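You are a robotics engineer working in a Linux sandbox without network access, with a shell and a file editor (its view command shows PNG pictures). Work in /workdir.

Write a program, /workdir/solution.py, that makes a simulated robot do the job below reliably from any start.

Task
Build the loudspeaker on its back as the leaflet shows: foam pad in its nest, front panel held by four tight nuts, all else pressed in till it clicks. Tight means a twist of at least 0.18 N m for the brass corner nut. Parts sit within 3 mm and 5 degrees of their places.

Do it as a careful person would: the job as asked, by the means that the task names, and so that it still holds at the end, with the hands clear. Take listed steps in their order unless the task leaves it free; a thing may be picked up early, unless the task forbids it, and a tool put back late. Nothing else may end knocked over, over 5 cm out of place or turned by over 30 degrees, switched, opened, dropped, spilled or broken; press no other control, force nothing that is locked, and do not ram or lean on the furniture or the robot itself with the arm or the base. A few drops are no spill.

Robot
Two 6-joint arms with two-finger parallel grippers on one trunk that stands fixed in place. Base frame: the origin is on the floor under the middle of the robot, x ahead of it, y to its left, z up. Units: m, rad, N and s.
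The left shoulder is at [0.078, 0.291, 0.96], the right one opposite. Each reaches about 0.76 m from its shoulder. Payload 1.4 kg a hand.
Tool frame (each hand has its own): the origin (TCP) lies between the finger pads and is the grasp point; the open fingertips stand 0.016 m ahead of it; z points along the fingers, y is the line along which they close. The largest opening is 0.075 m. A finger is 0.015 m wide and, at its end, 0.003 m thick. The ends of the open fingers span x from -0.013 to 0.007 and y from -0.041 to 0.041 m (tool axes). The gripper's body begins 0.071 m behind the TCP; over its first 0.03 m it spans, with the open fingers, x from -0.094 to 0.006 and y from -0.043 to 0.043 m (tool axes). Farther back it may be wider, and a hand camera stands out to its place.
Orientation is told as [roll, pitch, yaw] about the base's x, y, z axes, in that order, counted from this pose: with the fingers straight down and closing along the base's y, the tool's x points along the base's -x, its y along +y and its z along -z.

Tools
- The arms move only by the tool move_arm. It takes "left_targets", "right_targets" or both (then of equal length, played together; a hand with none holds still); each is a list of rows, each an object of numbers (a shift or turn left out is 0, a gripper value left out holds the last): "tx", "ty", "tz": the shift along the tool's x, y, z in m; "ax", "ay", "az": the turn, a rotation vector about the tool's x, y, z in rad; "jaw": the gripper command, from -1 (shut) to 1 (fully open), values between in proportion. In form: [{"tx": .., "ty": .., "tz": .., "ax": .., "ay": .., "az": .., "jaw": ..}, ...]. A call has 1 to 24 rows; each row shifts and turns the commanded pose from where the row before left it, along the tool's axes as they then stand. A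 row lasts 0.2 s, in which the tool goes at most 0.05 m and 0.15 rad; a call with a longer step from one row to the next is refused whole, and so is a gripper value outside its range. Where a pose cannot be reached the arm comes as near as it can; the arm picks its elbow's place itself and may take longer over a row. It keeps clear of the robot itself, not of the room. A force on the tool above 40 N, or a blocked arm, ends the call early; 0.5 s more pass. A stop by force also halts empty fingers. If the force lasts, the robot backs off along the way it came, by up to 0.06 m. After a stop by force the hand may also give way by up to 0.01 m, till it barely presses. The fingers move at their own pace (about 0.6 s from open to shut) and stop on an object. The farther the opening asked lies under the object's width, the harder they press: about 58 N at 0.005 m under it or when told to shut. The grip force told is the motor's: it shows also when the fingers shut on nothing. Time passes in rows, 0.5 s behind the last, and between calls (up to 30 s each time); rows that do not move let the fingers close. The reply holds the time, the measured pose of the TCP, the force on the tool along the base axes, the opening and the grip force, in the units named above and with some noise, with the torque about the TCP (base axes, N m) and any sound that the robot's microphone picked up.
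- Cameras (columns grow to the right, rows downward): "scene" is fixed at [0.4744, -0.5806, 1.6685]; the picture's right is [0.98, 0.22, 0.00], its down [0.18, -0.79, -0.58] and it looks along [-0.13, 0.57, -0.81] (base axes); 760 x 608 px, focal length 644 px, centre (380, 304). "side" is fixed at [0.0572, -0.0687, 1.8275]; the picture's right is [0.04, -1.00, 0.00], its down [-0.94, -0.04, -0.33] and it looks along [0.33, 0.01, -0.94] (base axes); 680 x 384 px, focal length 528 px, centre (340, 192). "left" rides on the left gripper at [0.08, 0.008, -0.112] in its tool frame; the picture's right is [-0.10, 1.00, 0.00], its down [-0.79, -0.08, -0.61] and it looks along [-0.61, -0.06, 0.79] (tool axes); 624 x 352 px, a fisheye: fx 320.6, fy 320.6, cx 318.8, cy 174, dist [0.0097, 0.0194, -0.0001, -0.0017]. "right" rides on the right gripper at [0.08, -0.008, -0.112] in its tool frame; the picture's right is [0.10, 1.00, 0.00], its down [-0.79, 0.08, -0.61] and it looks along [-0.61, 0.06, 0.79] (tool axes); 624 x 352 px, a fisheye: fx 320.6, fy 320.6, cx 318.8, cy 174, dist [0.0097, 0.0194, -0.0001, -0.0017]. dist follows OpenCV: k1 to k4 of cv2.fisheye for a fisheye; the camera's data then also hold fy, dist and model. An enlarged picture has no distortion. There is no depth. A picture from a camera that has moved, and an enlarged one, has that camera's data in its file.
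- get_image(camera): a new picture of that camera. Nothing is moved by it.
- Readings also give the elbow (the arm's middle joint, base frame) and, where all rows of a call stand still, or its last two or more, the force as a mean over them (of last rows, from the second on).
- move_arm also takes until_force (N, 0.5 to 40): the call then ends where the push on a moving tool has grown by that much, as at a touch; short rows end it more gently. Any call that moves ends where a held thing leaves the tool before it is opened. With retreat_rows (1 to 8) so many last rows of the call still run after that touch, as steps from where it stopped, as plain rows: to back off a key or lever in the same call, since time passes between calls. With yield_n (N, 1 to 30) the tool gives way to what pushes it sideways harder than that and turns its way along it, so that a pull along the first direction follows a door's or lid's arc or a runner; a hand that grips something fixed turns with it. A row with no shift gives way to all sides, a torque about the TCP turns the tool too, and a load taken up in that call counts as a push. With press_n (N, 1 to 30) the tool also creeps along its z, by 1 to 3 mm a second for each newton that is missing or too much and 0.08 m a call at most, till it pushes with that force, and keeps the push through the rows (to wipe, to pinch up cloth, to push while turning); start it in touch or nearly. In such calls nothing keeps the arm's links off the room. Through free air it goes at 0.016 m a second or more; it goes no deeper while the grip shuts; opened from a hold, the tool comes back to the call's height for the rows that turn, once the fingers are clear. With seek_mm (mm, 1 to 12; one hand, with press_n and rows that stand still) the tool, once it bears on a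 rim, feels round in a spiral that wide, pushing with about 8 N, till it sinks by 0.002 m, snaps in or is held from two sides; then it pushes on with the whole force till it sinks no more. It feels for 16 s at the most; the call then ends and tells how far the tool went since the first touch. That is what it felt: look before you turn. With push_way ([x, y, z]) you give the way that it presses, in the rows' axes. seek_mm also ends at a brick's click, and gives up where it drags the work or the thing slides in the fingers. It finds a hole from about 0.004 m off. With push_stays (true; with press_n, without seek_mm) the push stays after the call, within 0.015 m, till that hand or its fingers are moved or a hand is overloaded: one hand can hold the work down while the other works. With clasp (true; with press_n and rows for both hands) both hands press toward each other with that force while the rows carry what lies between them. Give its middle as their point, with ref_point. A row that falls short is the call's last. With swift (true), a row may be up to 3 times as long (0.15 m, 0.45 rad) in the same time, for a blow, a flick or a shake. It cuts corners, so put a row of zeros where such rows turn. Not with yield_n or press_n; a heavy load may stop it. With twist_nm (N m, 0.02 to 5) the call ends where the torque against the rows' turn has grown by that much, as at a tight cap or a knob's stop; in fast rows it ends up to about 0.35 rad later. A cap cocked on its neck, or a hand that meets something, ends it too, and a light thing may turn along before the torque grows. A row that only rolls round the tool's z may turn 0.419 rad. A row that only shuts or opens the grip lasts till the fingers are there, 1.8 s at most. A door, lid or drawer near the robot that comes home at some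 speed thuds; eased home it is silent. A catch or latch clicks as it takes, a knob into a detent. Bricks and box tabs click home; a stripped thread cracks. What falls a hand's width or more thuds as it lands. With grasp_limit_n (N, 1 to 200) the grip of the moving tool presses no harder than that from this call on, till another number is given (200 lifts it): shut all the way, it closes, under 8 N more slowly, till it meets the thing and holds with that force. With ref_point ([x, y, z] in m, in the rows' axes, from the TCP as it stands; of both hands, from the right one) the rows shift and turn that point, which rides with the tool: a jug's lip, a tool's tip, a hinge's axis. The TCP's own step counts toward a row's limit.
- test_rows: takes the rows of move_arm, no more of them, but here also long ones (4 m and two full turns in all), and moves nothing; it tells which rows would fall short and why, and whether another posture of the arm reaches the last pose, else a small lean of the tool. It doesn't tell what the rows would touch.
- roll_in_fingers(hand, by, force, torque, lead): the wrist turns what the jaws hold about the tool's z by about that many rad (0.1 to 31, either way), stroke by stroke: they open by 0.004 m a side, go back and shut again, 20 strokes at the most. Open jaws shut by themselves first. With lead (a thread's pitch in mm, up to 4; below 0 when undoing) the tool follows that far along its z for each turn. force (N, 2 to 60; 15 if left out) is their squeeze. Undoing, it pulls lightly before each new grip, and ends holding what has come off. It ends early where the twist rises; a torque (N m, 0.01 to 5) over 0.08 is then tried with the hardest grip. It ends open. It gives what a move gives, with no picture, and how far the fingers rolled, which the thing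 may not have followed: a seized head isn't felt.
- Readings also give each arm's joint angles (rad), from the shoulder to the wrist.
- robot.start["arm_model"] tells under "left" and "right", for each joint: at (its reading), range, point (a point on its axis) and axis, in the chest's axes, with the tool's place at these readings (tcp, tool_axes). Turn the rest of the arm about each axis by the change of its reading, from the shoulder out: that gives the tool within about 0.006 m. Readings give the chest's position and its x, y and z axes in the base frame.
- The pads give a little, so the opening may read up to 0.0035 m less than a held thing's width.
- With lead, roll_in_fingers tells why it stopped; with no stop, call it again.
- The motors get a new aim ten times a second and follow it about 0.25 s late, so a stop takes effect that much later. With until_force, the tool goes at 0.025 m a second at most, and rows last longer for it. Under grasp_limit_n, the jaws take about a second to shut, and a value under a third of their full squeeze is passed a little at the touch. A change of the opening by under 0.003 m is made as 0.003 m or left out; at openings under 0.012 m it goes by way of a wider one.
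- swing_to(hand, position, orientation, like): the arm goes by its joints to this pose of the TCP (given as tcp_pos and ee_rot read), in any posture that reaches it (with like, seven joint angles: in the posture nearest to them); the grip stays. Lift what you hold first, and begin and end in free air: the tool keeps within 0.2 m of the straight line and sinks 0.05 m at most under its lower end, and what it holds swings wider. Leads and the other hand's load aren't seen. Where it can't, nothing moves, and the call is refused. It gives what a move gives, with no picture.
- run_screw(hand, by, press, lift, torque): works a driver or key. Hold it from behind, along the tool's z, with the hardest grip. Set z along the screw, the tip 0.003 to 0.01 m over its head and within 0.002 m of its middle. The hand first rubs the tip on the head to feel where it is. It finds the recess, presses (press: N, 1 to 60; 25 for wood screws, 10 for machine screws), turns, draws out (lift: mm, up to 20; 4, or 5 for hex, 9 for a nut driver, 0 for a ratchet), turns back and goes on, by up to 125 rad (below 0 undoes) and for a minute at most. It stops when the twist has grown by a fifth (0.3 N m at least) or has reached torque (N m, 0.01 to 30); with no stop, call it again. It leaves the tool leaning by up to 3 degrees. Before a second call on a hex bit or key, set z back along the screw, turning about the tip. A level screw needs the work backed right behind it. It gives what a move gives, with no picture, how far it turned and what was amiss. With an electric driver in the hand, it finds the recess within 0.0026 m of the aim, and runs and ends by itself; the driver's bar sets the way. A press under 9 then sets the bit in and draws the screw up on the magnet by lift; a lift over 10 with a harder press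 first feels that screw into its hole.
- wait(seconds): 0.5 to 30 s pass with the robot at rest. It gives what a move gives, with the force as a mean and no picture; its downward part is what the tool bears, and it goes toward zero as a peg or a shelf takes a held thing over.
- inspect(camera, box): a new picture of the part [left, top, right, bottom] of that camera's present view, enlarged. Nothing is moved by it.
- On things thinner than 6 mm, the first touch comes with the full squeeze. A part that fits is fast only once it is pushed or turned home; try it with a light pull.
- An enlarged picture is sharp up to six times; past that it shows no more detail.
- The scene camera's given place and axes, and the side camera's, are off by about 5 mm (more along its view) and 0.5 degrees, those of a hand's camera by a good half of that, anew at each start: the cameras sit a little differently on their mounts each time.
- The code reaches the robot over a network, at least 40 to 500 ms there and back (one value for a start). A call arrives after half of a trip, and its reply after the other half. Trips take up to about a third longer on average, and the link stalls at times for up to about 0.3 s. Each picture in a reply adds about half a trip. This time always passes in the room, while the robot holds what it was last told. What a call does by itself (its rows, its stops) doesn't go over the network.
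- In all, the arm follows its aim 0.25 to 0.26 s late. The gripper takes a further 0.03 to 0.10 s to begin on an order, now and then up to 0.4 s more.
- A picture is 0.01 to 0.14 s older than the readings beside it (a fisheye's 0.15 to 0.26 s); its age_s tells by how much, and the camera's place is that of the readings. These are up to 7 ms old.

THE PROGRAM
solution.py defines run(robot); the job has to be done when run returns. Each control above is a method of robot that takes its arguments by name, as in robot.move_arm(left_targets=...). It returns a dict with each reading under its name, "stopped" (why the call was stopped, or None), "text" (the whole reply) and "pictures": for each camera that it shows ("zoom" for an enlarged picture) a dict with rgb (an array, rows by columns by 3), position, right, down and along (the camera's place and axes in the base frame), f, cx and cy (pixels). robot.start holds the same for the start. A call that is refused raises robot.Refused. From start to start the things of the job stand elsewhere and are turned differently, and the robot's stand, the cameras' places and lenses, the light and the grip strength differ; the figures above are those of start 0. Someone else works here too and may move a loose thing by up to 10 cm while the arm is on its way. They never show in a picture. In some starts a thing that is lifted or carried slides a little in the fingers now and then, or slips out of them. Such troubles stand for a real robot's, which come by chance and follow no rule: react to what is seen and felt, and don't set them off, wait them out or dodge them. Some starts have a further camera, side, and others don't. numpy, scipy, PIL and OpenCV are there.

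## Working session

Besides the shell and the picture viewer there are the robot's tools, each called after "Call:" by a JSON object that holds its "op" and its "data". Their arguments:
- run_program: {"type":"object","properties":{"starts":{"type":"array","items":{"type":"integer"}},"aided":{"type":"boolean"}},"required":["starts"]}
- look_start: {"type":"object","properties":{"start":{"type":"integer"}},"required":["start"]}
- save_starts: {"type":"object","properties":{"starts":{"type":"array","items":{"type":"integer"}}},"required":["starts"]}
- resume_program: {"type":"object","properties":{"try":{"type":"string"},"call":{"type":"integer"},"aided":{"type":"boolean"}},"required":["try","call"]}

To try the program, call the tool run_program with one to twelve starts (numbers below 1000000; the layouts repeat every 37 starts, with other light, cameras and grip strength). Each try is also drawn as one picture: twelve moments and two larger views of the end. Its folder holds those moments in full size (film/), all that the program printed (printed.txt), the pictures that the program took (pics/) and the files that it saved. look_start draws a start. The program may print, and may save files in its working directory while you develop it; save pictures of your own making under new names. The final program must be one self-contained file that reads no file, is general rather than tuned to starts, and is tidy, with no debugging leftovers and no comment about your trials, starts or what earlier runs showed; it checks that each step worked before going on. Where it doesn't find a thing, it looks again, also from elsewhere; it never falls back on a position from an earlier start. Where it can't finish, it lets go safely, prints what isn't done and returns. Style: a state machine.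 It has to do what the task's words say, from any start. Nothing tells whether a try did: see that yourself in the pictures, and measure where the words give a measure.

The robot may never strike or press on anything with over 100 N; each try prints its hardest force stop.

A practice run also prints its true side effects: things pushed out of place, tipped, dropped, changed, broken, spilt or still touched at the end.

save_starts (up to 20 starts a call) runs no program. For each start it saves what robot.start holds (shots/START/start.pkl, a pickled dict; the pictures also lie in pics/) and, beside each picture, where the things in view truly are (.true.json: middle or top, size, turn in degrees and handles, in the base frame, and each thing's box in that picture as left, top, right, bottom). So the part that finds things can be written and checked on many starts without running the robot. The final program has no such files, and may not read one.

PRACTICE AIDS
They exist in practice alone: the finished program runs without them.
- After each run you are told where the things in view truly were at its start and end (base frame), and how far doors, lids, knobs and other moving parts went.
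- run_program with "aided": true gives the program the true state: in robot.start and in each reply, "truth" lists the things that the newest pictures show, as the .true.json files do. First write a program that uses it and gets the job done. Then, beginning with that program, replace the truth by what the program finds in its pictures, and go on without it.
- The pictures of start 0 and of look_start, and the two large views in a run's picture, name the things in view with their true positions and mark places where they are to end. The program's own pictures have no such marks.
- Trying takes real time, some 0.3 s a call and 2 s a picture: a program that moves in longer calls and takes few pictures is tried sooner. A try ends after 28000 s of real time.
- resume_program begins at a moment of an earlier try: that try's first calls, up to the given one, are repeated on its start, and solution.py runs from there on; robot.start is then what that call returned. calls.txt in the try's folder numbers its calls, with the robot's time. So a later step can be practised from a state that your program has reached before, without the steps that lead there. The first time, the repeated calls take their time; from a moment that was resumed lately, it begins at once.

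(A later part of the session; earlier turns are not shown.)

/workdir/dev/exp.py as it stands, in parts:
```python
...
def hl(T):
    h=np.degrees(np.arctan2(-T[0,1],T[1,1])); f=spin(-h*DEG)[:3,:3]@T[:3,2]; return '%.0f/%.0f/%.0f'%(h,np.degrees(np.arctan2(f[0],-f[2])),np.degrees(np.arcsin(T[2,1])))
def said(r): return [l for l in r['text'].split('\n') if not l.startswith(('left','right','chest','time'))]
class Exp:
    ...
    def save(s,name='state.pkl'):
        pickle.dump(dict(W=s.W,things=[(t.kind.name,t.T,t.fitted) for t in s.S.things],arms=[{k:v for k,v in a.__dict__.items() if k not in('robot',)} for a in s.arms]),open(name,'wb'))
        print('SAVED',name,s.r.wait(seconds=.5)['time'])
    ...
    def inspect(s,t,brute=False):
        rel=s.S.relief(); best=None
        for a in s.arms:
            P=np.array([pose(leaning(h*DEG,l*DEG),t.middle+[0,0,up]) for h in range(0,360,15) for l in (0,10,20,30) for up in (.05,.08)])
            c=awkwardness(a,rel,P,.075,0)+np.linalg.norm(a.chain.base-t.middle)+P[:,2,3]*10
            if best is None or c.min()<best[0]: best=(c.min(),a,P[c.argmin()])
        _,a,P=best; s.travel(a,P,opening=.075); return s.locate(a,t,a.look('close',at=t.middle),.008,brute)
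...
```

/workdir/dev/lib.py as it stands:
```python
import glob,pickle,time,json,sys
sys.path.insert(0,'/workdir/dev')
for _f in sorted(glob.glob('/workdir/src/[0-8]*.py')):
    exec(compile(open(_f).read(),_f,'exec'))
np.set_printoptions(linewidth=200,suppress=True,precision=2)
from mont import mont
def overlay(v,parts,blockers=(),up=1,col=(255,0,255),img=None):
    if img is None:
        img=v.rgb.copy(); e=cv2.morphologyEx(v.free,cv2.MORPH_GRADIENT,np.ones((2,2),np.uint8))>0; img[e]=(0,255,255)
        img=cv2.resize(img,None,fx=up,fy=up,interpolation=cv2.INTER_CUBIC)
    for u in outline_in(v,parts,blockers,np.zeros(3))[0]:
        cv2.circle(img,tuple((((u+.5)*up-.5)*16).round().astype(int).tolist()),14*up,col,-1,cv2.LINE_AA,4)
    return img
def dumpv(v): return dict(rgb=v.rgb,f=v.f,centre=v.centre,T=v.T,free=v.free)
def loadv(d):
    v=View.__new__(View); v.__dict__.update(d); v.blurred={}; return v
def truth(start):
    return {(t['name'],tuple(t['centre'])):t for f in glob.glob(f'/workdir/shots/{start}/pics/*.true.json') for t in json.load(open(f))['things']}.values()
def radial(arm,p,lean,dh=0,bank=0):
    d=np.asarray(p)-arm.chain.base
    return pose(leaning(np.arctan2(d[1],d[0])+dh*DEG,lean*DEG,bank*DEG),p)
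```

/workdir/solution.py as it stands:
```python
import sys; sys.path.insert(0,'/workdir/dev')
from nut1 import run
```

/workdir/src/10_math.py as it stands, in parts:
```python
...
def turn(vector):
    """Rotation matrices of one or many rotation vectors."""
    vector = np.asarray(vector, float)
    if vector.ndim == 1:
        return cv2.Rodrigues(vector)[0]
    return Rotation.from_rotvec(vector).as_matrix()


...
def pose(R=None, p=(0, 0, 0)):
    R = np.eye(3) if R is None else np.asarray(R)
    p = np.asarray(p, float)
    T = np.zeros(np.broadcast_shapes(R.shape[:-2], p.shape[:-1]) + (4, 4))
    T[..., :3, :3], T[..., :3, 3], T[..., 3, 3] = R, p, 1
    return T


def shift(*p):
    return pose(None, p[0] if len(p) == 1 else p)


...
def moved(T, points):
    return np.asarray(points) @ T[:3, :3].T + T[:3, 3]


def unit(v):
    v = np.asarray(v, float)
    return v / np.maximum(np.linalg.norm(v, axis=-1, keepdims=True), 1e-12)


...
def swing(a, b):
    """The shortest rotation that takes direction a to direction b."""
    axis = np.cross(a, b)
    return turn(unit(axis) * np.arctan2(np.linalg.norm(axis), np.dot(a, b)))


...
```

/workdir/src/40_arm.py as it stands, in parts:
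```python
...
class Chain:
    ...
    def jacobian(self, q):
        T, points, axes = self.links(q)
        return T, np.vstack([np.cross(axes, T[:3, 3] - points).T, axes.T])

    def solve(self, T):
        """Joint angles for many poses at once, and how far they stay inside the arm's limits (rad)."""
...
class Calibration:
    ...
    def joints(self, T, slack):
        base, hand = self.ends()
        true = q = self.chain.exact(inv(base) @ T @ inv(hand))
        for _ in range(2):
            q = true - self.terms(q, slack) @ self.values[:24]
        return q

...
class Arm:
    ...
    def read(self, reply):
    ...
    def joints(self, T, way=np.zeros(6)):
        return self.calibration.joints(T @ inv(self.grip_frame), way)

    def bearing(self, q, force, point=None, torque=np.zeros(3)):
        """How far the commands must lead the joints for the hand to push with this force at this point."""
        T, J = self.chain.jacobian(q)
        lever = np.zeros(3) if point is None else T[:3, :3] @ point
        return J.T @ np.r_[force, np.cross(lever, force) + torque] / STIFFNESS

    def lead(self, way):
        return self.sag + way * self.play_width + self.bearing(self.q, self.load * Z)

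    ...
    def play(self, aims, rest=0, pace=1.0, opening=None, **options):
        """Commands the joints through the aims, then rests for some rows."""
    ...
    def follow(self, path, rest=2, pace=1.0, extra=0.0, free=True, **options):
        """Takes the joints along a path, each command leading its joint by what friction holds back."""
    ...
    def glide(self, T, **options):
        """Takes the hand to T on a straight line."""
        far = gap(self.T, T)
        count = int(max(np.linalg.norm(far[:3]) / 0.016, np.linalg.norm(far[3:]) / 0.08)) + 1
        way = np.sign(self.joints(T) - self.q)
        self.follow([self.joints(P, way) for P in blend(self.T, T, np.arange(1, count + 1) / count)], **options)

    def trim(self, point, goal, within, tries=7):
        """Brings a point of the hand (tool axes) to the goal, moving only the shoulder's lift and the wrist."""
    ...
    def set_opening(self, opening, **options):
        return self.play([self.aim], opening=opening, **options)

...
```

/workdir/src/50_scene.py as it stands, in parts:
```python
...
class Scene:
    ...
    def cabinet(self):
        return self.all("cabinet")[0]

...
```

Call:
{"op": "resume_program", "data": {"try": "016_start2", "call": 179, "aided": true}}

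```text
start 2: the program ran to its end; ended at 404 s after 41 calls; force stops 0; side effects: none; picture: runs/017_start2/film.png
truly, at the start (base frame, m): yellow foam pad middle [0.533, 0.358, 0.784], turned 113.0 degrees; cream front panel middle [0.476, 0.222, 0.789], turned -90.0 degrees; green crossover board middle [0.328, 0.375, 0.785], turned 123.0 degrees; blue capacitor middle [0.45, 0.416, 0.779], turned -21.0 degrees; brass corner nut middle [0.371, -0.086, 0.776], turned -90.0 degrees; brass corner nut middle [0.371, -0.144, 0.776], turned -90.0 degrees; brass corner nut middle [0.371, -0.202, 0.776], turned -90.0 degrees; brass corner nut middle [0.371, -0.26, 0.776], turned -90.0 degrees; woofer middle [0.556, -0.116, 0.803], turned -90.0 degrees; silver trim ring middle [0.556, -0.256, 0.775], turned -90.0 degrees; tweeter middle [0.411, -0.111, 0.786], turned -163.0 degrees; grey port tube middle [0.398, -0.329, 0.783], turned -10.0 degrees; grey port tube middle [0.452, -0.324, 0.785], turned -117.0 degrees; speaker cabinet middle [0.476, 0.044, 0.823], turned -90.0 degrees; speaker work board middle [0.476, 0.044, 0.773], turned -90.0 degrees
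truly, at the end (base frame, m): yellow foam pad middle [0.431, 0.043, 0.794], turned 90.0 degrees; cream front panel middle [0.476, 0.045, 0.86], turned -90.0 degrees; green crossover board middle [0.528, 0.044, 0.795], turned -90.0 degrees; blue capacitor middle [0.528, 0.025, 0.801], turned 151.0 degrees; brass corner nut middle [0.393, -0.038, 0.776], turned -172.0 degrees; brass corner nut middle [0.371, -0.144, 0.776], turned -90.0 degrees; brass corner nut middle [0.371, -0.202, 0.776], turned -90.0 degrees; brass corner nut middle [0.371, -0.26, 0.776], turned -90.0 degrees; woofer middle [0.556, -0.116, 0.803], turned -90.0 degrees; silver trim ring middle [0.556, -0.256, 0.775], turned -90.0 degrees; tweeter middle [0.413, -0.11, 0.786], turned -168.0 degrees; grey port tube middle [0.399, -0.329, 0.783], turned -10.0 degrees; grey port tube middle [0.448, -0.321, 0.784], turned 167.0 degrees; speaker cabinet middle [0.476, 0.044, 0.823], turned -90.0 degrees; speaker work board middle [0.476, 0.044, 0.773], turned -90.0 degrees; loudspeaker leaflet middle [0.728, -0.05, 0.893], turned -90.0 degrees
== nut 2
  locate nut 0.53 82 [-0.77 -0.06 -1.35  4.91  2.33  0.06]
 plan right 1.6 True -30/-0/0 -60/0/0 [ 2.  0. 21.] 0.1s
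  locate nut 0.54 86 [ 1.19 -0.38 -0.9   1.56  4.93  0.41]
  pick -30/-0/0 [-0.56  1.19 -0.21  2.73  7.15  0.85] [-0.27  0.43 -0.67]
  width 0.021 52.4 []
  in hand 0.20 57 [-1.27 -0.17 -0.04  0.01  0.95  0.06]
  lifted [-1.2   1.54  0.44  5.18  6.61  1.86] [ 0.1 -0.2 -1.2] 0.021
  in hand 0.62 56 [-0.36  0.16  0.34 -0.8   3.81  0.09]
  cabinet 0.58 345 [-0.89  0.58  0.16] [ 5.44 -1.41  4.24]
  in hand 0.59 55 [-0.07  0.19  0.16 -0.4   2.32  0.07]
  cabinet 0.59 318 [ 0.11 -0.38 -0.37] [4.29 0.32 1.37]
  hover -60/-0/1 False [ 0.64 -0.07 17.37] [  4.05   2.18 517.35]
  entered [ 0.08 -0.98 12.5 ] [-1.5 -0.6 -0.7] []
  down [ 1.3  -1.74  9.43] [ 3.5  2.2 -0.9] []
  push nut 2 [ 2.01 -2.58  9.31] [-0.2 -0.8  3.5] []
  push nut 4 [ 2.31 -3.02  8.99] [ 0.1 -0.4  4.4] []
SAVED s5.pkl 354.4
start -60/1/0 [ 2.76 -2.87 10.02] [0.3 0.3 3.2] 0.0206 []
[([0.379, -0.014, 0.882], -121.0, 1), ([0.371, -0.144, 0.776], -90.0, 0), ([0.371, -0.202, 0.776], -90.0, 0), ([0.371, -0.26, 0.776], -90.0, 0)]
roll 109/-0/-1 [ 5.15  3.86 18.81] [-0.7 -0.2  0.7] 0.0 ['heard: thud', 'fingers rolled: 0.0', 'strokes: 0', 'stopped: the grip shut on nothing']
[([0.393, -0.038, 0.776], -172.0, 180), ([0.371, -0.144, 0.776], -90.0, 0), ([0.371, -0.202, 0.776], -90.0, 0), ([0.371, -0.26, 0.776], -90.0, 0)]
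roll 109/-0/-1 [ 5.15  3.86 18.81] [ 0.6 -0.3 -0.6] 0.0 ['fingers rolled: 0.0', 'strokes: 0', 'stopped: the jaws are shut, and hold nothing']
[([0.393, -0.038, 0.776], -172.0, 180), ([0.371, -0.144, 0.776], -90.0, 0), ([0.371, -0.202, 0.776], -90.0, 0), ([0.371, -0.26, 0.776], -90.0, 0)]
roll 109/-0/-1 [ 5.15  3.86 18.81] [ 0.1 -0.2  0.3] 0.0 ['fingers rolled: 0.0', 'strokes: 0', 'stopped: the jaws are shut, and hold nothing']
[([0.393, -0.038, 0.776], -172.0, 180), ([0.371, -0.144, 0.776], -90.0, 0), ([0.371, -0.202, 0.776], -90.0, 0), ([0.371, -0.26, 0.776], -90.0, 0)]
roll 109/-0/-1 [ 5.15  3.86 18.81] [-0.4 -0.5  0.2] 0.0 ['fingers rolled: 0.0', 'strokes: 0', 'stopped: the jaws are shut, and hold nothing']
[([0.393, -0.038, 0.776], -172.0, 180), ([0.371, -0.144, 0.776], -90.0, 0), ([0.371, -0.202, 0.776], -90.0, 0), ([0.371, -0.26, 0.776], -90.0, 0)]
```

```bash
cd /workdir; d=$(ls -d runs/* | tail -1); echo $d; cut -c1-420 $d/printed.txt | head -60; grep -n "wait\|roll" $d/calls.txt
```

```text
runs/017_start2
== nut 2
  locate nut 0.53 82 [-0.77 -0.06 -1.35  4.91  2.33  0.06]
 plan right 1.6 True -30/-0/0 -60/0/0 [ 2.  0. 21.] 0.1s
  locate nut 0.54 86 [ 1.19 -0.38 -0.9   1.56  4.93  0.41]
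  pick -30/-0/0 [-0.56  1.19 -0.21  2.73  7.15  0.85] [-0.27  0.43 -0.67]
  width 0.021 52.4 []
  in hand 0.20 57 [-1.27 -0.17 -0.04  0.01  0.95  0.06]
  lifted [-1.2   1.54  0.44  5.18  6.61  1.86] [ 0.1 -0.2 -1.2] 0.021
  in hand 0.62 56 [-0.36  0.16  0.34 -0.8   3.81  0.09]
  cabinet 0.58 345 [-0.89  0.58  0.16] [ 5.44 -1.41  4.24]
  in hand 0.59 55 [-0.07  0.19  0.16 -0.4   2.32  0.07]
  cabinet 0.59 318 [ 0.11 -0.38 -0.37] [4.29 0.32 1.37]
  hover -60/-0/1 False [ 0.64 -0.07 17.37] [  4.05   2.18 517.35]
  entered [ 0.08 -0.98 12.5 ] [-1.5 -0.6 -0.7] []
  down [ 1.3  -1.74  9.43] [ 3.5  2.2 -0.9] []
  push nut 2 [ 2.01 -2.58  9.31] [-0.2 -0.8  3.5] []
  push nut 4 [ 2.31 -3.02  8.99] [ 0.1 -0.4  4.4] []
SAVED s5.pkl 354.4
start -60/1/0 [ 2.76 -2.87 10.02] [0.3 0.3 3.2] 0.0206 []
[([0.379, -0.014, 0.882], -121.0, 1), ([0.371, -0.144, 0.776], -90.0, 0), ([0.371, -0.202, 0.776], -90.0, 0), ([0.371, -0.26, 0.776], -90.0, 0)]
roll 109/-0/-1 [ 5.15  3.86 18.81] [-0.7 -0.2  0.7] 0.0 ['heard: thud', 'fingers rolled: 0.0', 'strokes: 0', 'stopped: the grip shut on nothing']
[([0.393, -0.038, 0.776], -172.0, 180), ([0.371, -0.144, 0.776], -90.0, 0), ([0.371, -0.202, 0.776], -90.0, 0), ([0.371, -0.26, 0.776], -90.0, 0)]
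roll 109/-0/-1 [ 5.15  3.86 18.81] [ 0.6 -0.3 -0.6] 0.0 ['fingers rolled: 0.0', 'strokes: 0', 'stopped: the jaws are shut, and hold nothing']
[([0.393, -0.038, 0.776], -172.0, 180), ([0.371, -0.144, 0.776], -90.0, 0), ([0.371, -0.202, 0.776], -90.0, 0), ([0.371, -0.26, 0.776], -90.0, 0)]
roll 109/-0/-1 [ 5.15  3.86 18.81] [ 0.1 -0.2  0.3] 0.0 ['fingers rolled: 0.0', 'strokes: 0', 'stopped: the jaws are shut, and hold nothing']
[([0.393, -0.038, 0.776], -172.0, 180), ([0.371, -0.144, 0.776], -90.0, 0), ([0.371, -0.202, 0.776], -90.0, 0), ([0.371, -0.26, 0.776], -90.0, 0)]
roll 109/-0/-1 [ 5.15  3.86 18.81] [-0.4 -0.5  0.2] 0.0 ['fingers rolled: 0.0', 'strokes: 0', 'stopped: the jaws are shut, and hold nothing']
[([0.393, -0.038, 0.776], -172.0, 180), ([0.371, -0.144, 0.776], -90.0, 0), ([0.371, -0.202, 0.776], -90.0, 0), ([0.371, -0.26, 0.776], -90.0, 0)]
26:26 52.2 s wait
64:64 114.8 s wait
115:115 199.9 s wait
143:143 245.4 s wait
179:179 303.6 s wait
211:211 354.4 s wait
213:213 395.7 s roll_in_fingers
215:215 398.3 s roll_in_fingers
217:217 400.9 s roll_in_fingers
219:219 403.6 s roll_in_fingers
```

```bash
cd /workdir && python3 - <<'E'
import cv2,glob,numpy as np
fs=sorted(glob.glob('runs/017_start2/my*.jpg'))
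ims=[cv2.resize(cv2.imread(f),(400,400),interpolation=cv2.INTER_AREA) for f in fs[:7]+['runs/017_start2/pics/'+sorted(glob.os.listdir('runs/017_start2/pics'))[-9]]]
cv2.imwrite('view/m.jpg',np.vstack([np.hstack(ims[i:i+4]) for i in range(0,8,4)]))
E
ls runs/017_start2/pics | tail -12 | tr '\n' ' '; ls -l --time-style=full-iso runs/017_start2/ | cut -c24-100
cat > dev/nut1.py <<'E'
from exp import *
def run(robot):
    e=Exp(robot,'/workdir/runs/017_start2/s5.pkl'); i,side,H=pickle.load(open('/workdir/runs/017_start2/held.pkl','rb')); a=e.R
    ref=moved(e.S.cabinet.T,[-.097,-.057,.093])
    def show(tag,look=True):
        print(tag,hl(a.T),'j6 %.2f'%a.q[5],(moved(a.T,H[:3,3])-ref)*1000,a.force,a.reply['right_ft_torque'],a.opening,said(a.reply),a.reply['time'],end=' ')
        print([(x['name'][-3:],x['centre'],x['yaw'],x['tilt']) for x in robot.inspect(camera=a.side,box=[220,110,420,310]).get('truth',[]) if ('nut' in x['name'] or 'cabinet' in x['name']) and x['centre'][2]>.8] if look else '')
    c=moved(a.T,H[:3,3])
    def twirl(ang,push,**kw):
        T0=a.T; now=moved(T0,H[:3,3]); n=int(abs(ang)/8)+1; cc=np.r_[c[:2],now[2]]; R0=swing(T0[:3,2],-Z)@T0[:3,:3]
        Ts=[pose(R,cc-R@H[:3,3]) for R in turn(np.outer(np.arange(1,n+1)/n*ang*DEG,Z))@R0]
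        a.follow([a.joints(T) for T in Ts],extra=a.bearing(a.q,-Z*push),free=False,**kw)
    show('start')
    for k in range(2): twirl(90,3); show('back')
    for k in range(4): twirl(-45,5); show('fwd')
    for r in range(6):
        a.set_opening(.04); show('open',r<2); twirl(180,0); show('ret',r<2); a.set_opening(0,grasp_limit_n=20); show('shut',r<2)
        for k in range(2): twirl(-90,2); show('fwd',k)
E
```

```text
236_zoom.json 236_zoom.png 251_zoom.json 251_zoom.png 254_zoom.json 254_zoom.png 256_zoom.json 256_zoom.png 258_zoom.json 258_zoom.png 260_zoom.json 260_zoom.png 
t    4399 1970-01-01 00:00:00.000000000 +0000 calls.txt
t    4096 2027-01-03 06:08:38.524444714 +0000 film
t 1389140 1970-01-01 00:00:00.000000000 +0000 film.png
t     290 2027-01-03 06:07:26.359765068 +0000 held.pkl
t  113837 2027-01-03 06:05:58.023430815 +0000 my001_nut.jpg
t  115066 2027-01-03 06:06:03.244698840 +0000 my002_nut.jpg
t  113527 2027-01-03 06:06:14.814452485 +0000 my003_held.jpg
t  119919 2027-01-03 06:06:28.401114023 +0000 my004_held.jpg
t  140248 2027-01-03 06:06:30.651185132 +0000 my005_cab.jpg
t  119506 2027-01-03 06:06:36.230521723 +0000 my006_held.jpg
t  140831 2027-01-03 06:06:37.999269928 +0000 my007_cab.jpg
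t    4096 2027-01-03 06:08:23.346910048 +0000 pics
t    2284 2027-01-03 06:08:23.356444074 +0000 printed.txt
t   41586 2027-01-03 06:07:26.360198158 +0000 s5.pkl
t      67 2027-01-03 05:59:24.056559798 +0000 solution.py
```

View /workdir/view/m.jpg

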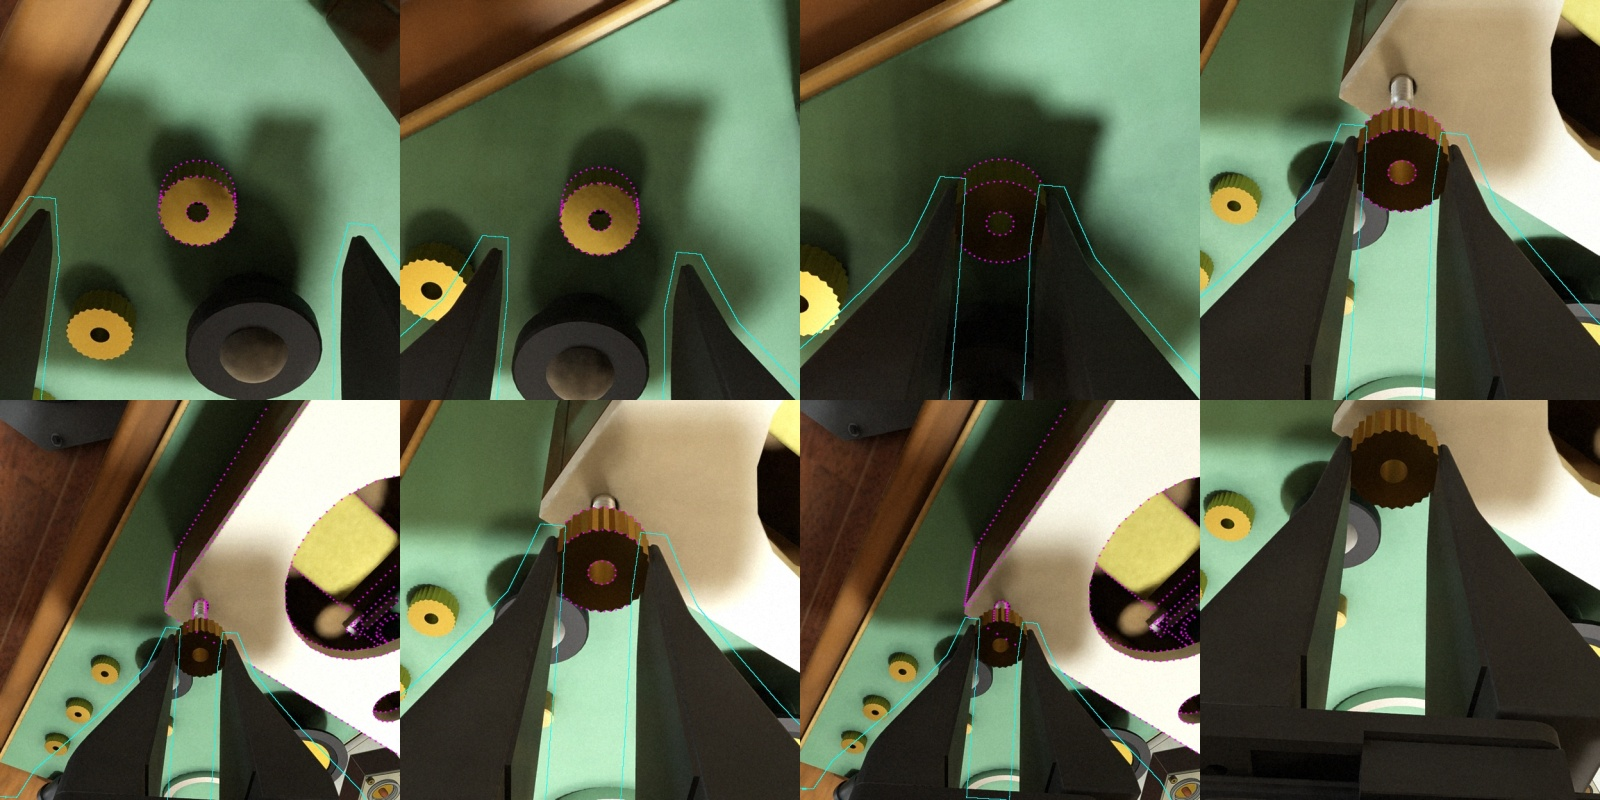

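Call:
{"op": "resume_program", "data": {"try": "017_start2", "call": 211, "aided": true}}

```text
start 2: the program ran to its end; ended at 493 s after 61 calls; force stops 0; side effects: spk cabinet is still touched; picture: runs/018_start2/film.png
truly, at the start (base frame, m): yellow foam pad middle [0.533, 0.358, 0.784], turned 113.0 degrees; cream front panel middle [0.476, 0.222, 0.789], turned -90.0 degrees; green crossover board middle [0.328, 0.375, 0.785], turned 123.0 degrees; blue capacitor middle [0.45, 0.416, 0.779], turned -21.0 degrees; brass corner nut middle [0.371, -0.086, 0.776], turned -90.0 degrees; brass corner nut middle [0.371, -0.144, 0.776], turned -90.0 degrees; brass corner nut middle [0.371, -0.202, 0.776], turned -90.0 degrees; brass corner nut middle [0.371, -0.26, 0.776], turned -90.0 degrees; woofer middle [0.556, -0.116, 0.803], turned -90.0 degrees; silver trim ring middle [0.556, -0.256, 0.775], turned -90.0 degrees; tweeter middle [0.411, -0.111, 0.786], turned -163.0 degrees; grey port tube middle [0.398, -0.329, 0.783], turned -10.0 degrees; grey port tube middle [0.452, -0.324, 0.785], turned -117.0 degrees; speaker cabinet middle [0.476, 0.044, 0.823], turned -90.0 degrees; speaker work board middle [0.476, 0.044, 0.773], turned -90.0 degrees
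truly, at the end (base frame, m): yellow foam pad middle [0.43, 0.043, 0.794], turned 90.0 degrees; cream front panel middle [0.475, 0.044, 0.86], turned -90.0 degrees; green crossover board middle [0.527, 0.044, 0.795], turned -90.0 degrees; blue capacitor middle [0.527, 0.025, 0.801], turned 150.0 degrees; brass corner nut middle [0.083, 0.169, 0.051], turned 5.0 degrees; brass corner nut middle [0.371, -0.144, 0.776], turned -90.0 degrees; brass corner nut middle [0.371, -0.202, 0.776], turned -90.0 degrees; brass corner nut middle [0.371, -0.26, 0.776], turned -90.0 degrees; woofer middle [0.556, -0.116, 0.803], turned -90.0 degrees; silver trim ring middle [0.556, -0.256, 0.775], turned -90.0 degrees; tweeter middle [0.413, -0.11, 0.786], turned -168.0 degrees; grey port tube middle [0.399, -0.329, 0.783], turned -10.0 degrees; grey port tube middle [0.448, -0.321, 0.784], turned 168.0 degrees; speaker cabinet middle [0.475, 0.044, 0.823], turned -90.0 degrees; speaker work board middle [0.476, 0.044, 0.773], turned -90.0 degrees; loudspeaker leaflet middle [0.728, -0.05, 0.893], turned -90.0 degrees
  2.6 0.9] [-0.03, -0.02, -0.01] 0.0403 [] 404.4 [('net', [0.476, 0.044, 0.823], -90.0, 0)]
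shut 123/-0/0 j6 -1.31 [ 4.66 -4.34  0.41] [1.4 1.7 0.2] [0.04, -0.07, 0.03] 0.0053 [] 408.1 [('net', [0.476, 0.044, 0.823], -90.0, 0)]
fwd 33/-1/1 j6 0.15 [-2.77 -1.65 -0.02] [-0.7 -0.7 -0.4] [-0.02, -0.03, 0.06] 0.0053 [] 412.2 
fwd -55/-0/0 j6 1.61 [-0.14  1.63 -0.26] [-0.3  0.7  1.4] [0.02, -0.02, 0.07] 0.0053 [] 416.0 [('net', [0.476, 0.044, 0.823], -90.0, 0)]
open -56/1/0 j6 1.62 [ 2.79 -2.02 -3.5 ] [2.  2.4 1.3] [0.0, 0.01, 0.04] 0.0403 [] 417.5 
ret 123/-1/0 j6 -1.32 [ 6.1  -6.84 -3.2 ] [3.3 2.  0.4] [-0.03, -0.02, -0.05] 0.0403 [] 424.4 
shut 123/-0/-0 j6 -1.33 [ 5.59 -5.78 -3.21] [2.6 1.6 0.3] [0.0, -0.01, -0.02] 0.0053 [] 427.7 
fwd 34/-2/0 j6 0.14 [-5.77 -4.18 -3.7 ] [2.5 2.7 3.5] [0.0, -0.03, 0.07] 0.0053 [] 431.5 
fwd -54/-1/0 j6 1.60 [-3.86  7.07 -3.74] [-0.2  2.5  1.7] [-0.01, -0.02, 0.06] 0.0053 [] 435.2 [('net', [0.476, 0.044, 0.823], -90.0, 0)]
open -56/-1/2 j6 1.61 [ 6.53  6.03 -3.07] [2.4 2.3 2.1] [-0.01, 0.0, 0.04] 0.0403 [] 436.8 
ret 124/-1/-0 j6 -1.33 [ 6.03 -8.27 -3.1 ] [ 1.4  1.6 -0.5] [0.0, 0.04, 0.0] 0.0403 [] 443.9 
shut 124/-2/-0 j6 -1.34 [ 6.78 -7.11 -3.03] [ 3.   2.5 -0.1] [0.02, -0.01, 0.0] 0.0053 [] 447.2 
fwd 35/-1/0 j6 0.13 [-6.   -4.15 -3.74] [-1.4  0.4 -0.5] [0.0, 0.01, 0.05] 0.0053 [] 451.0 
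fwd -53/-1/1 j6 1.58 [-4.29  7.21 -3.6 ] [-0.1  2.9  2.8] [-0.02, 0.0, 0.07] 0.0053 [] 454.7 [('net', [0.476, 0.044, 0.823], -90.0, 0)]
open -55/-1/2 j6 1.60 [ 5.17  7.35 -3.07] [1.7 1.5 1.4] [0.03, 0.05, -0.03] 0.0403 [] 456.3 
ret 125/-2/-0 j6 -1.34 [ 5.22 -9.15 -3.16] [1.8 2.7 0.7] [-0.01, -0.02, -0.02] 0.0403 [] 463.4 
shut 125/-1/-1 j6 -1.35 [ 6.67 -6.56 -3.15] [2.4 2.2 0.3] [0.04, -0.01, -0.05] 0.0053 [] 466.1 
fwd 36/-1/0 j6 0.11 [-6.55 -4.41 -3.42] [-0.8 -1.3  2. ] [0.0, -0.01, 0.1] 0.0053 [] 469.9 
fwd -52/-1/1 j6 1.56 [-4.81  6.84 -3.69] [0.2 2.6 1.9] [-0.06, 0.02, 0.06] 0.0053 [] 473.7 [('net', [0.475, 0.044, 0.823], -90.0, 0)]
open -54/-1/2 j6 1.58 [ 4.9   6.62 -3.06] [2.4 3.4 0.3] [-0.02, 0.07, 0.01] 0.0403 [] 475.2 
ret 126/-2/0 j6 -1.36 [ 4.38 -9.75 -3.06] [2.6 2.1 0.2] [0.01, 0.01, -0.08] 0.0403 [] 482.4 
shut 126/-1/-1 j6 -1.37 [ 6.66 -7.12 -2.89] [3.4 1.5 0. ] [0.0, -0.04, -0.02] 0.0053 [] 484.9 
fwd 37/-1/0 j6 0.09 [-6.34 -3.86 -3.23] [-3.3 -1.3  0.1] [-0.06, -0.01, 0.08] 0.0053 [] 488.7 
fwd -51/-1/1 j6 1.55 [-5.3   6.74 -3.92] [0.7 4.2 2.2] [-0.09, 0.03, 0.07] 0.0053 [] 492.5 [('net', [0.475, 0.044, 0.823], -90.0, 0)]
```

```bash
cd /workdir; d=$(ls -d runs/* | tail -1); echo $d; cut -c1-260 $d/printed.txt | head -20; ls -l --time-style=full-iso $d/ | cut -c24-100
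```

```text
runs/018_start2
start -60/1/0 j6 1.68 [ 2.76 -2.87 10.02] [0.3 0.3 3.2] [0.0, 0.0, 0.0] 0.0206 [] 353.1 [('nut', [0.38, -0.015, 0.882], -128.0, 2), ('net', [0.476, 0.044, 0.823], -90.0, 0)]
back 29/0/1 j6 0.20 [ 4.01 -0.5   9.31] [-3.8 -2.2  1.3] [0.04, -0.01, -0.03] 0.0199 [] 358.5 [('nut', [0.381, -0.015, 0.881], -39.0, 1), ('net', [0.476, 0.044, 0.823], -90.0, 0)]
back 119/0/-1 j6 -1.24 [4.32 0.74 8.69] [0.5 3.  3.7] [0.02, 0.02, -0.02] 0.0199 [] 362.7 [('nut', [0.383, -0.015, 0.881], 51.0, 1), ('net', [0.476, 0.044, 0.823], -90.0, 0)]
fwd 75/-0/-0 j6 -0.51 [ 2.34 -2.39  8.91] [-0.8 -1.4  5. ] [0.03, 0.0, 0.07] 0.0199 [] 365.7 [('nut', [0.379, -0.018, 0.882], 7.0, 0), ('net', [0.476, 0.044, 0.823], -90.0, 0)]
fwd 30/-1/1 j6 0.19 [-0.14 -1.33  8.39] [1.8 1.5 5.5] [0.03, -0.01, 0.03] 0.0199 [] 368.7 [('nut', [0.376, -0.016, 0.882], -37.0, 1), ('net', [0.476, 0.044, 0.823], -90.0, 0)]
fwd -14/-0/0 j6 0.90 [0.39 0.22 8.14] [1.4 2.2 5.5] [0.01, -0.01, 0.03] 0.0199 [] 371.6 [('nut', [0.376, -0.013, 0.881], -81.0, 0), ('net', [0.476, 0.044, 0.823], -90.0, 0)]
fwd -58/-0/1 j6 1.64 [1.31 0.63 9.42] [-0.1  0.7  6.3] [0.02, 0.01, 0.03] 0.0199 [] 374.6 [('nut', [0.378, -0.011, 0.881], -125.0, 0), ('net', [0.476, 0.044, 0.823], -90.0, 0)]
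open -58/1/1 j6 1.65 [ 6.03 -4.05  5.73] [0.9 1.  0.2] [0.05, 0.04, 0.04] 0.0403 [] 376.1 [('nut', [0.373, -0.003, 0.876], -151.0, 90), ('net', [0.476, 0.044, 0.823], -90.0, 0)]
ret 121/-0/0 j6 -1.29 [ 4.51 -5.14  3.78] [ 1.8  2.7 -0.5] [-0.05, 0.02, -0.01] 0.0403 [] 383.8 [('net', [0.476, 0.044, 0.823], -90.0, 0)]
shut 121/-0/0 j6 -1.29 [ 4.95 -4.81  3.83] [ 2.1  1.6 -0.2] [-0.01, -0.03, -0.04] 0.0053 [] 387.5 [('net', [0.476, 0.044, 0.823], -90.0, 0)]
fwd 32/-1/1 j6 0.16 [-2.86 -1.95  3.63] [1.1 1.8 0.4] [0.0, -0.01, 0.04] 0.0053 [] 391.6 
fwd -56/-0/1 j6 1.63 [-0.01  1.98  3.33] [1.9 1.1 2.8] [-0.01, 0.04, 0.07] 0.0053 [] 395.4 [('net', [0.476, 0.044, 0.823], -90.0, 0)]
open -57/1/1 j6 1.64 [ 3.55 -1.47  2.38] [ 1.   0.  -0.1] [0.01, 0.01, 0.01] 0.0403 [] 396.9 [('net', [0.476, 0.044, 0.823], -90.0, 0)]
ret 122/-0/0 j6 -1.30 [ 4.39 -4.56  0.8 ] [3.  2.6 0.9] [-0.03, -0.02, -0.01] 0.0403 [] 404.4 [('net', [0.476, 0.044, 0.823], -90.0, 0)]
shut 123/-0/0 j6 -1.31 [ 4.66 -4.34  0.41] [1.4 1.7 0.2] [0.04, -0.07, 0.03] 0.0053 [] 408.1 [('net', [0.476, 0.044, 0.823], -90.0, 0)]
fwd 33/-1/1 j6 0.15 [-2.77 -1.65 -0.02] [-0.7 -0.7 -0.4] [-0.02, -0.03, 0.06] 0.0053 [] 412.2 
fwd -55/-0/0 j6 1.61 [-0.14  1.63 -0.26] [-0.3  0.7  1.4] [0.02, -0.02, 0.07] 0.0053 [] 416.0 [('net', [0.476, 0.044, 0.823], -90.0, 0)]
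open -56/1/0 j6 1.62 [ 2.79 -2.02 -3.5 ] [2.  2.4 1.3] [0.0, 0.01, 0.04] 0.0403 [] 417.5 
ret 123/-1/0 j6 -1.32 [ 6.1  -6.84 -3.2 ] [3.3 2.  0.4] [-0.03, -0.02, -0.05] 0.0403 [] 424.4 
shut 123/-0/-0 j6 -1.33 [ 5.59 -5.78 -3.21] [2.6 1.6 0.3] [0.0, -0.01, -0.02] 0.0053 [] 427.7 

t    5449 1970-01-01 00:00:00.000000000 +0000 calls.txt
t    4096 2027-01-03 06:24:27.020484719 +0000 film
t 1297503 1970-01-01 00:00:00.000000000 +0000 film.png
t    4096 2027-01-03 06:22:42.141500416 +0000 pics
t    4596 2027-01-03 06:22:42.152480296 +0000 printed.txt
t      67 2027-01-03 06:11:20.393009192 +0000 solution.py
```

```bash
cd /workdir && cat > dev/nut1.py <<'E'
from exp import *
def job():
    L=open('/workdir/dev/jobs.txt').read().split(); open('/workdir/dev/jobs.txt','w').write(' '.join(L[1:])); return L[0]
def run(robot):
    e=Exp(robot,'/workdir/runs/017_start2/s5.pkl'); i,side,H=pickle.load(open('/workdir/runs/017_start2/held.pkl','rb')); a=e.R
    ref=moved(e.S.cabinet.T,[-.097,-.057,.093])+[.0012,.0008,0]; tip=H[:3,3]+[.0021,0,-.003]; J=job(); print(J)
    def show(tag,look=True):
        print(tag,hl(a.T),(moved(a.T,tip)-ref)*1000,a.force,a.reply['right_ft_torque'][2],a.opening,said(a.reply),a.reply['time'],end=' ')
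        print([(x['centre'],x['yaw'],x['tilt']) for x in robot.inspect(camera=a.side,box=[220,110,420,310]).get('truth',[]) if ('nut' in x['name']) and x['centre'][2]>.8] if look else '')
    def twirl(ang,push,z=None,**kw):
        T0=a.T; now=moved(T0,tip); n=int(abs(ang)/8)+1; cc=np.r_[ref[:2],now[2] if z is None else ref[2]+z]; R0=swing(T0[:3,2],-Z)@T0[:3,:3]
        Ts=[pose(R,cc-R@tip) for R in turn(np.outer(np.arange(1,n+1)/n*ang*DEG,Z))@R0]
        a.follow([a.joints(T) for T in Ts],extra=a.bearing(a.q,-Z*push),free=False,**kw)
    show('start',0)
    a.glide(shift(0,0,.008)@a.T); twirl(170,0,.018); show('back')
    a.trim(tip,ref+[0,0,.0145],.0004); show('trim')
    if J=='seek':
        a.read(robot.move_arm(right_targets=[{}]*3,press_n=6,seek_mm=4)); show('seek')
        for k in range(3):
            a.read(robot.move_arm(right_targets=[{'az':.13}]*7,press_n=4)); show('turn')
    else:
        for k in range(2):
            q=a.q.copy(); q[1]+=-.003/a.chain.jacobian(q)[1][2,1]; a.follow([q],free=False); show('down')
        for k in range(8): twirl(-20,3); show('fwd')
E
echo "seek own" > dev/jobs.txt
```

```text
(no output)
```

Call:
{"op": "resume_program", "data": {"try": "017_start2", "call": 211, "aided": true}}

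```text
start 2: the program ran to its end; ended at 396 s after 17 calls; force stops 0; side effects: spk nut0 is still touched; picture: runs/019_start2/film.png
truly, at the start (base frame, m): yellow foam pad middle [0.533, 0.358, 0.784], turned 113.0 degrees; cream front panel middle [0.476, 0.222, 0.789], turned -90.0 degrees; green crossover board middle [0.328, 0.375, 0.785], turned 123.0 degrees; blue capacitor middle [0.45, 0.416, 0.779], turned -21.0 degrees; brass corner nut middle [0.371, -0.086, 0.776], turned -90.0 degrees; brass corner nut middle [0.371, -0.144, 0.776], turned -90.0 degrees; brass corner nut middle [0.371, -0.202, 0.776], turned -90.0 degrees; brass corner nut middle [0.371, -0.26, 0.776], turned -90.0 degrees; woofer middle [0.556, -0.116, 0.803], turned -90.0 degrees; silver trim ring middle [0.556, -0.256, 0.775], turned -90.0 degrees; tweeter middle [0.411, -0.111, 0.786], turned -163.0 degrees; grey port tube middle [0.398, -0.329, 0.783], turned -10.0 degrees; grey port tube middle [0.452, -0.324, 0.785], turned -117.0 degrees; speaker cabinet middle [0.476, 0.044, 0.823], turned -90.0 degrees; speaker work board middle [0.476, 0.044, 0.773], turned -90.0 degrees
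truly, at the end (base frame, m): yellow foam pad middle [0.431, 0.043, 0.794], turned 90.0 degrees; cream front panel middle [0.476, 0.045, 0.86], turned -90.0 degrees; green crossover board middle [0.528, 0.045, 0.795], turned -90.0 degrees; blue capacitor middle [0.528, 0.026, 0.801], turned 151.0 degrees; brass corner nut middle [0.376, -0.015, 0.881], turned -114.0 degrees; brass corner nut middle [0.371, -0.144, 0.776], turned -90.0 degrees; brass corner nut middle [0.371, -0.202, 0.776], turned -90.0 degrees; brass corner nut middle [0.371, -0.26, 0.776], turned -90.0 degrees; woofer middle [0.556, -0.116, 0.803], turned -90.0 degrees; silver trim ring middle [0.556, -0.256, 0.775], turned -90.0 degrees; tweeter middle [0.413, -0.11, 0.786], turned -168.0 degrees; grey port tube middle [0.399, -0.329, 0.783], turned -10.0 degrees; grey port tube middle [0.448, -0.321, 0.784], turned 168.0 degrees; speaker cabinet middle [0.476, 0.045, 0.823], turned -90.0 degrees; speaker work board middle [0.476, 0.044, 0.773], turned -90.0 degrees; loudspeaker leaflet middle [0.728, -0.05, 0.893], turned -90.0 degrees
seek
start -60/1/0 [ 0.48 -1.82 12.99] [0.3 0.3 3.2] 0.0 0.0206 [] 353.1 
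back 109/-0/0 [ 3.02 -2.14 14.41] [3.1 2.9 0.3] 0.0 0.0199 [] 362.7 [([0.382, -0.016, 0.884], 41.0, 1)]
trim 109/1/1 [-0.08 -0.06 14.62] [-0.2 -0.4 -1.9] -0.03 0.0199 [] 369.3 [([0.378, -0.013, 0.884], 41.0, 2)]
seek 109/2/-3 [ 3.86  6.22 12.62] [-0.3  0.8  6.2] 0.03 0.0199 ['the right tool went since the first touch: [0.0001, -0.0001, 0.0002]'] 388.1 [([0.383, -0.008, 0.882], 41.0, 4)]
turn 59/4/-2 [ 5.17  0.53 11.73] [-1.5 -3.9  2.5] 0.04 0.0199 [] 390.7 [([0.384, -0.013, 0.882], -9.0, 5)]
turn 8/3/1 [ 2.05 -3.14 11.3 ] [ 3.8 -0.7 10.2] 0.04 0.0199 [] 393.3 [([0.382, -0.017, 0.882], -61.0, 3)]
turn -45/1/1 [-3.6  -2.93 12.48] [2.2 0.2 7. ] 0.01 0.0199 [] 395.8 [([0.376, -0.016, 0.881], -114.0, 1)]
```

Call:
{"op": "resume_program", "data": {"try": "017_start2", "call": 211, "aided": true}}

```text
start 2: the program ran to its end; ended at 397 s after 32 calls; force stops 0; side effects: spk nut0 is still touched; picture: runs/020_start2/film.png
truly, at the start (base frame, m): yellow foam pad middle [0.533, 0.358, 0.784], turned 113.0 degrees; cream front panel middle [0.476, 0.222, 0.789], turned -90.0 degrees; green crossover board middle [0.328, 0.375, 0.785], turned 123.0 degrees; blue capacitor middle [0.45, 0.416, 0.779], turned -21.0 degrees; brass corner nut middle [0.371, -0.086, 0.776], turned -90.0 degrees; brass corner nut middle [0.371, -0.144, 0.776], turned -90.0 degrees; brass corner nut middle [0.371, -0.202, 0.776], turned -90.0 degrees; brass corner nut middle [0.371, -0.26, 0.776], turned -90.0 degrees; woofer middle [0.556, -0.116, 0.803], turned -90.0 degrees; silver trim ring middle [0.556, -0.256, 0.775], turned -90.0 degrees; tweeter middle [0.411, -0.111, 0.786], turned -163.0 degrees; grey port tube middle [0.398, -0.329, 0.783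], turned -10.0 degrees; grey port tube middle [0.452, -0.324, 0.785], turned -117.0 degrees; speaker cabinet middle [0.476, 0.044, 0.823], turned -90.0 degrees; speaker work board middle [0.476, 0.044, 0.773], turned -90.0 degrees
truly, at the end (base frame, m): yellow foam pad middle [0.431, 0.043, 0.794], turned 90.0 degrees; cream front panel middle [0.476, 0.045, 0.86], turned -90.0 degrees; green crossover board middle [0.528, 0.045, 0.795], turned -90.0 degrees; blue capacitor middle [0.528, 0.026, 0.801], turned 151.0 degrees; brass corner nut middle [0.379, -0.013, 0.876], turned -113.0 degrees; brass corner nut middle [0.371, -0.144, 0.776], turned -90.0 degrees; brass corner nut middle [0.371, -0.202, 0.776], turned -90.0 degrees; brass corner nut middle [0.371, -0.26, 0.776], turned -90.0 degrees; woofer middle [0.556, -0.116, 0.803], turned -90.0 degrees; silver trim ring middle [0.556, -0.256, 0.775], turned -90.0 degrees; tweeter middle [0.413, -0.11, 0.786], turned -168.0 degrees; grey port tube middle [0.399, -0.329, 0.783], turned -10.0 degrees; grey port tube middle [0.448, -0.321, 0.784], turned 167.0 degrees; speaker cabinet middle [0.476, 0.044, 0.823], turned -90.0 degrees; speaker work board middle [0.476, 0.044, 0.773], turned -90.0 degrees; loudspeaker leaflet middle [0.728, -0.05, 0.893], turned -90.0 degrees
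own
start -60/1/0 [ 0.48 -1.82 12.99] [0.3 0.3 3.2] 0.0 0.0206 [] 353.1 
back 109/-0/0 [ 3.02 -2.14 14.41] [3.1 2.9 0.3] 0.0 0.0199 [] 362.7 [([0.382, -0.016, 0.884], 41.0, 1)]
trim 109/1/1 [ 0.81 -0.14 14.31] [-2.7 -2.1 -0.8] 0.02 0.0199 [] 374.0 [([0.378, -0.013, 0.883], 41.0, 2)]
down 109/1/1 [ 0.72 -0.07 13.4 ] [-1.2 -0.3 -0.4] -0.04 0.0199 [] 376.0 [([0.378, -0.013, 0.882], 41.0, 2)]
down 109/1/1 [ 0.51  0.23 13.2 ] [-0.8 -1.   0. ] -0.01 0.0199 [] 377.9 [([0.378, -0.013, 0.882], 41.0, 2)]
fwd 90/-0/-0 [-0.89  2.62 12.07] [-2.7 -2.8  1.3] 0.04 0.0199 [] 380.2 [([0.377, -0.01, 0.881], 22.0, 0)]
fwd 70/-0/-0 [-0.64  2.5  12.37] [-3.3 -2.5  1.1] 0.04 0.0199 [] 382.5 [([0.378, -0.011, 0.881], 2.0, 0)]
fwd 51/0/-0 [ 1.56  2.4  12.47] [-4.  -3.2  0.9] 0.0 0.0199 [] 384.9 [([0.38, -0.011, 0.882], -17.0, 1)]
fwd 31/0/-0 [ 1.75  1.65 11.73] [2.7 1.7 3.3] 0.03 0.0199 [] 387.4 [([0.381, -0.011, 0.882], -36.0, 1)]
fwd 12/0/0 [ 1.59  0.74 11.7 ] [1.8 0.8 2.4] 0.03 0.0199 [] 389.8 [([0.381, -0.012, 0.882], -56.0, 1)]
fwd -8/0/-0 [ 0.99 -0.23 11.65] [4.3 1.7 4.7] 0.07 0.0199 [] 392.1 [([0.381, -0.013, 0.882], -75.0, 1)]
fwd -26/0/-0 [-0.55 -0.08  6.67] [0.2 0.1 1. ] 0.06 0.0203 [] 394.4 [([0.379, -0.013, 0.876], -94.0, 0)]
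fwd -46/0/-0 [-0.7   0.04  6.23] [2.7 0.9 5. ] 0.02 0.0199 [] 396.7 [([0.379, -0.013, 0.876], -113.0, 0)]
```

```bash
cd /workdir; for d in $(ls -d runs/* | tail -2); do ls -l --time-style=full-iso $d/{solution.py,printed.txt} | cut -c24-100; done
```

```text
t 783 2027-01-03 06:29:57.140498643 +0000 runs/019_start2/printed.txt
t  67 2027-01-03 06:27:29.847209269 +0000 runs/019_start2/solution.py
t 1339 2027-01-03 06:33:24.980507410 +0000 runs/020_start2/printed.txt
t   67 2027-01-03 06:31:14.355683520 +0000 runs/020_start2/solution.py
```

```bash
cd /workdir
cat > dev/nut1.py <<'E'
from exp import *
def run(robot):
    e=Exp(robot,'/workdir/runs/017_start2/s5.pkl'); i,side,H=pickle.load(open('/workdir/runs/017_start2/held.pkl','rb')); a=e.R
    ref=moved(e.S.cabinet.T,[-.097,-.057,.093])+[.0012,.0008,0]; tip=H[:3,3]+[.0021,0,-.003]
    def show(tag,look=True):
        print(tag,hl(a.T),(moved(a.T,tip)-ref)*1000,a.force,a.reply['right_ft_torque'][2],'lag %.0f'%((a.aim-a.q)[5]*1000),a.opening,a.squeeze,said(a.reply),a.reply['time'],end=' ')
        print([(x['centre'],x['yaw']) for x in robot.inspect(camera=a.side,box=[220,110,420,310]).get('truth',[]) if ('nut' in x['name']) and x['centre'][2]>.8] if look else '')
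    def twirl(ang,push,z=None,**kw):
        T0=a.T; now=moved(T0,tip); n=int(abs(ang)/7.5)+1; cc=np.r_[ref[:2],now[2] if z is None else ref[2]+z]; R0=swing(T0[:3,2],-Z)@T0[:3,:3]
        Ts=[pose(R,cc-R@tip) for R in turn(np.outer(np.arange(1,n+1)/n*ang*DEG,Z))@R0]
        a.follow([a.joints(T) for T in Ts],extra=a.bearing(a.q,-Z*push),free=False,**kw)
    a.glide(shift(0,0,.008)@a.T); twirl(170,0,.018); show('back',0)
    a.trim(tip,ref+[0,0,.0145],.0006,3); show('trim',0)
    more=np.zeros(6)
    for k in range(25):
        now=moved(a.T,tip); 
        if now[2]-ref[2]<.0095: break
        d=ref-now; d[2]=0; d=d+unit(d)*.0012+np.r_[RNG.normal(size=2)*.0003,0]
        J=a.chain.jacobian(a.q)[1]; J=(J[:3]+np.cross(J[3:].T,a.T[:3,:3]@tip).T)[:,[1,3,4]]
        step=np.zeros(6); step[[1,3,4]]=np.linalg.solve(J,d); step[1]=0
        way=np.sign(step); way[1]=np.sign(-J[2,0])
        base=a.q+a.lead(way)+a.bearing(a.q,-Z*2.0,tip)
        fr=a.bearing(a.q,unit(d)*.8,tip); 
        a.play([base+fr*.5-way*a.play_width*[0,0,0,.3,.3,0],base+fr+step/2,base+fr+step],rest=1); show('rub %s'%(d[:2]*1000),0)
    show('in'); twirl(-170,3); show('fwd')
    for r in range(14):
        z=moved(a.T,tip)[2]-ref[2]
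        a.play([a.q+a.lead(np.zeros(6))],opening=.04); twirl(170,0,z+.0005); show('ret',0); a.set_opening(0,grasp_limit_n=15); 
        twirl(-170,1.5,z-.0005); show('fwd')
        if a.reply['right_ft_torque'][2]>.16: break
    e.save('s6.pkl')
    for F in (20,30,45,60):
        z=moved(a.T,tip)[2]-ref[2]
        a.play([a.q+a.lead(np.zeros(6))],opening=.04); twirl(40,0,z); a.set_opening(0,grasp_limit_n=F); 
        for k in range(4): twirl(-8,0,z); show('tight %d'%F,k==3)
E
```

```text
(no output)
```

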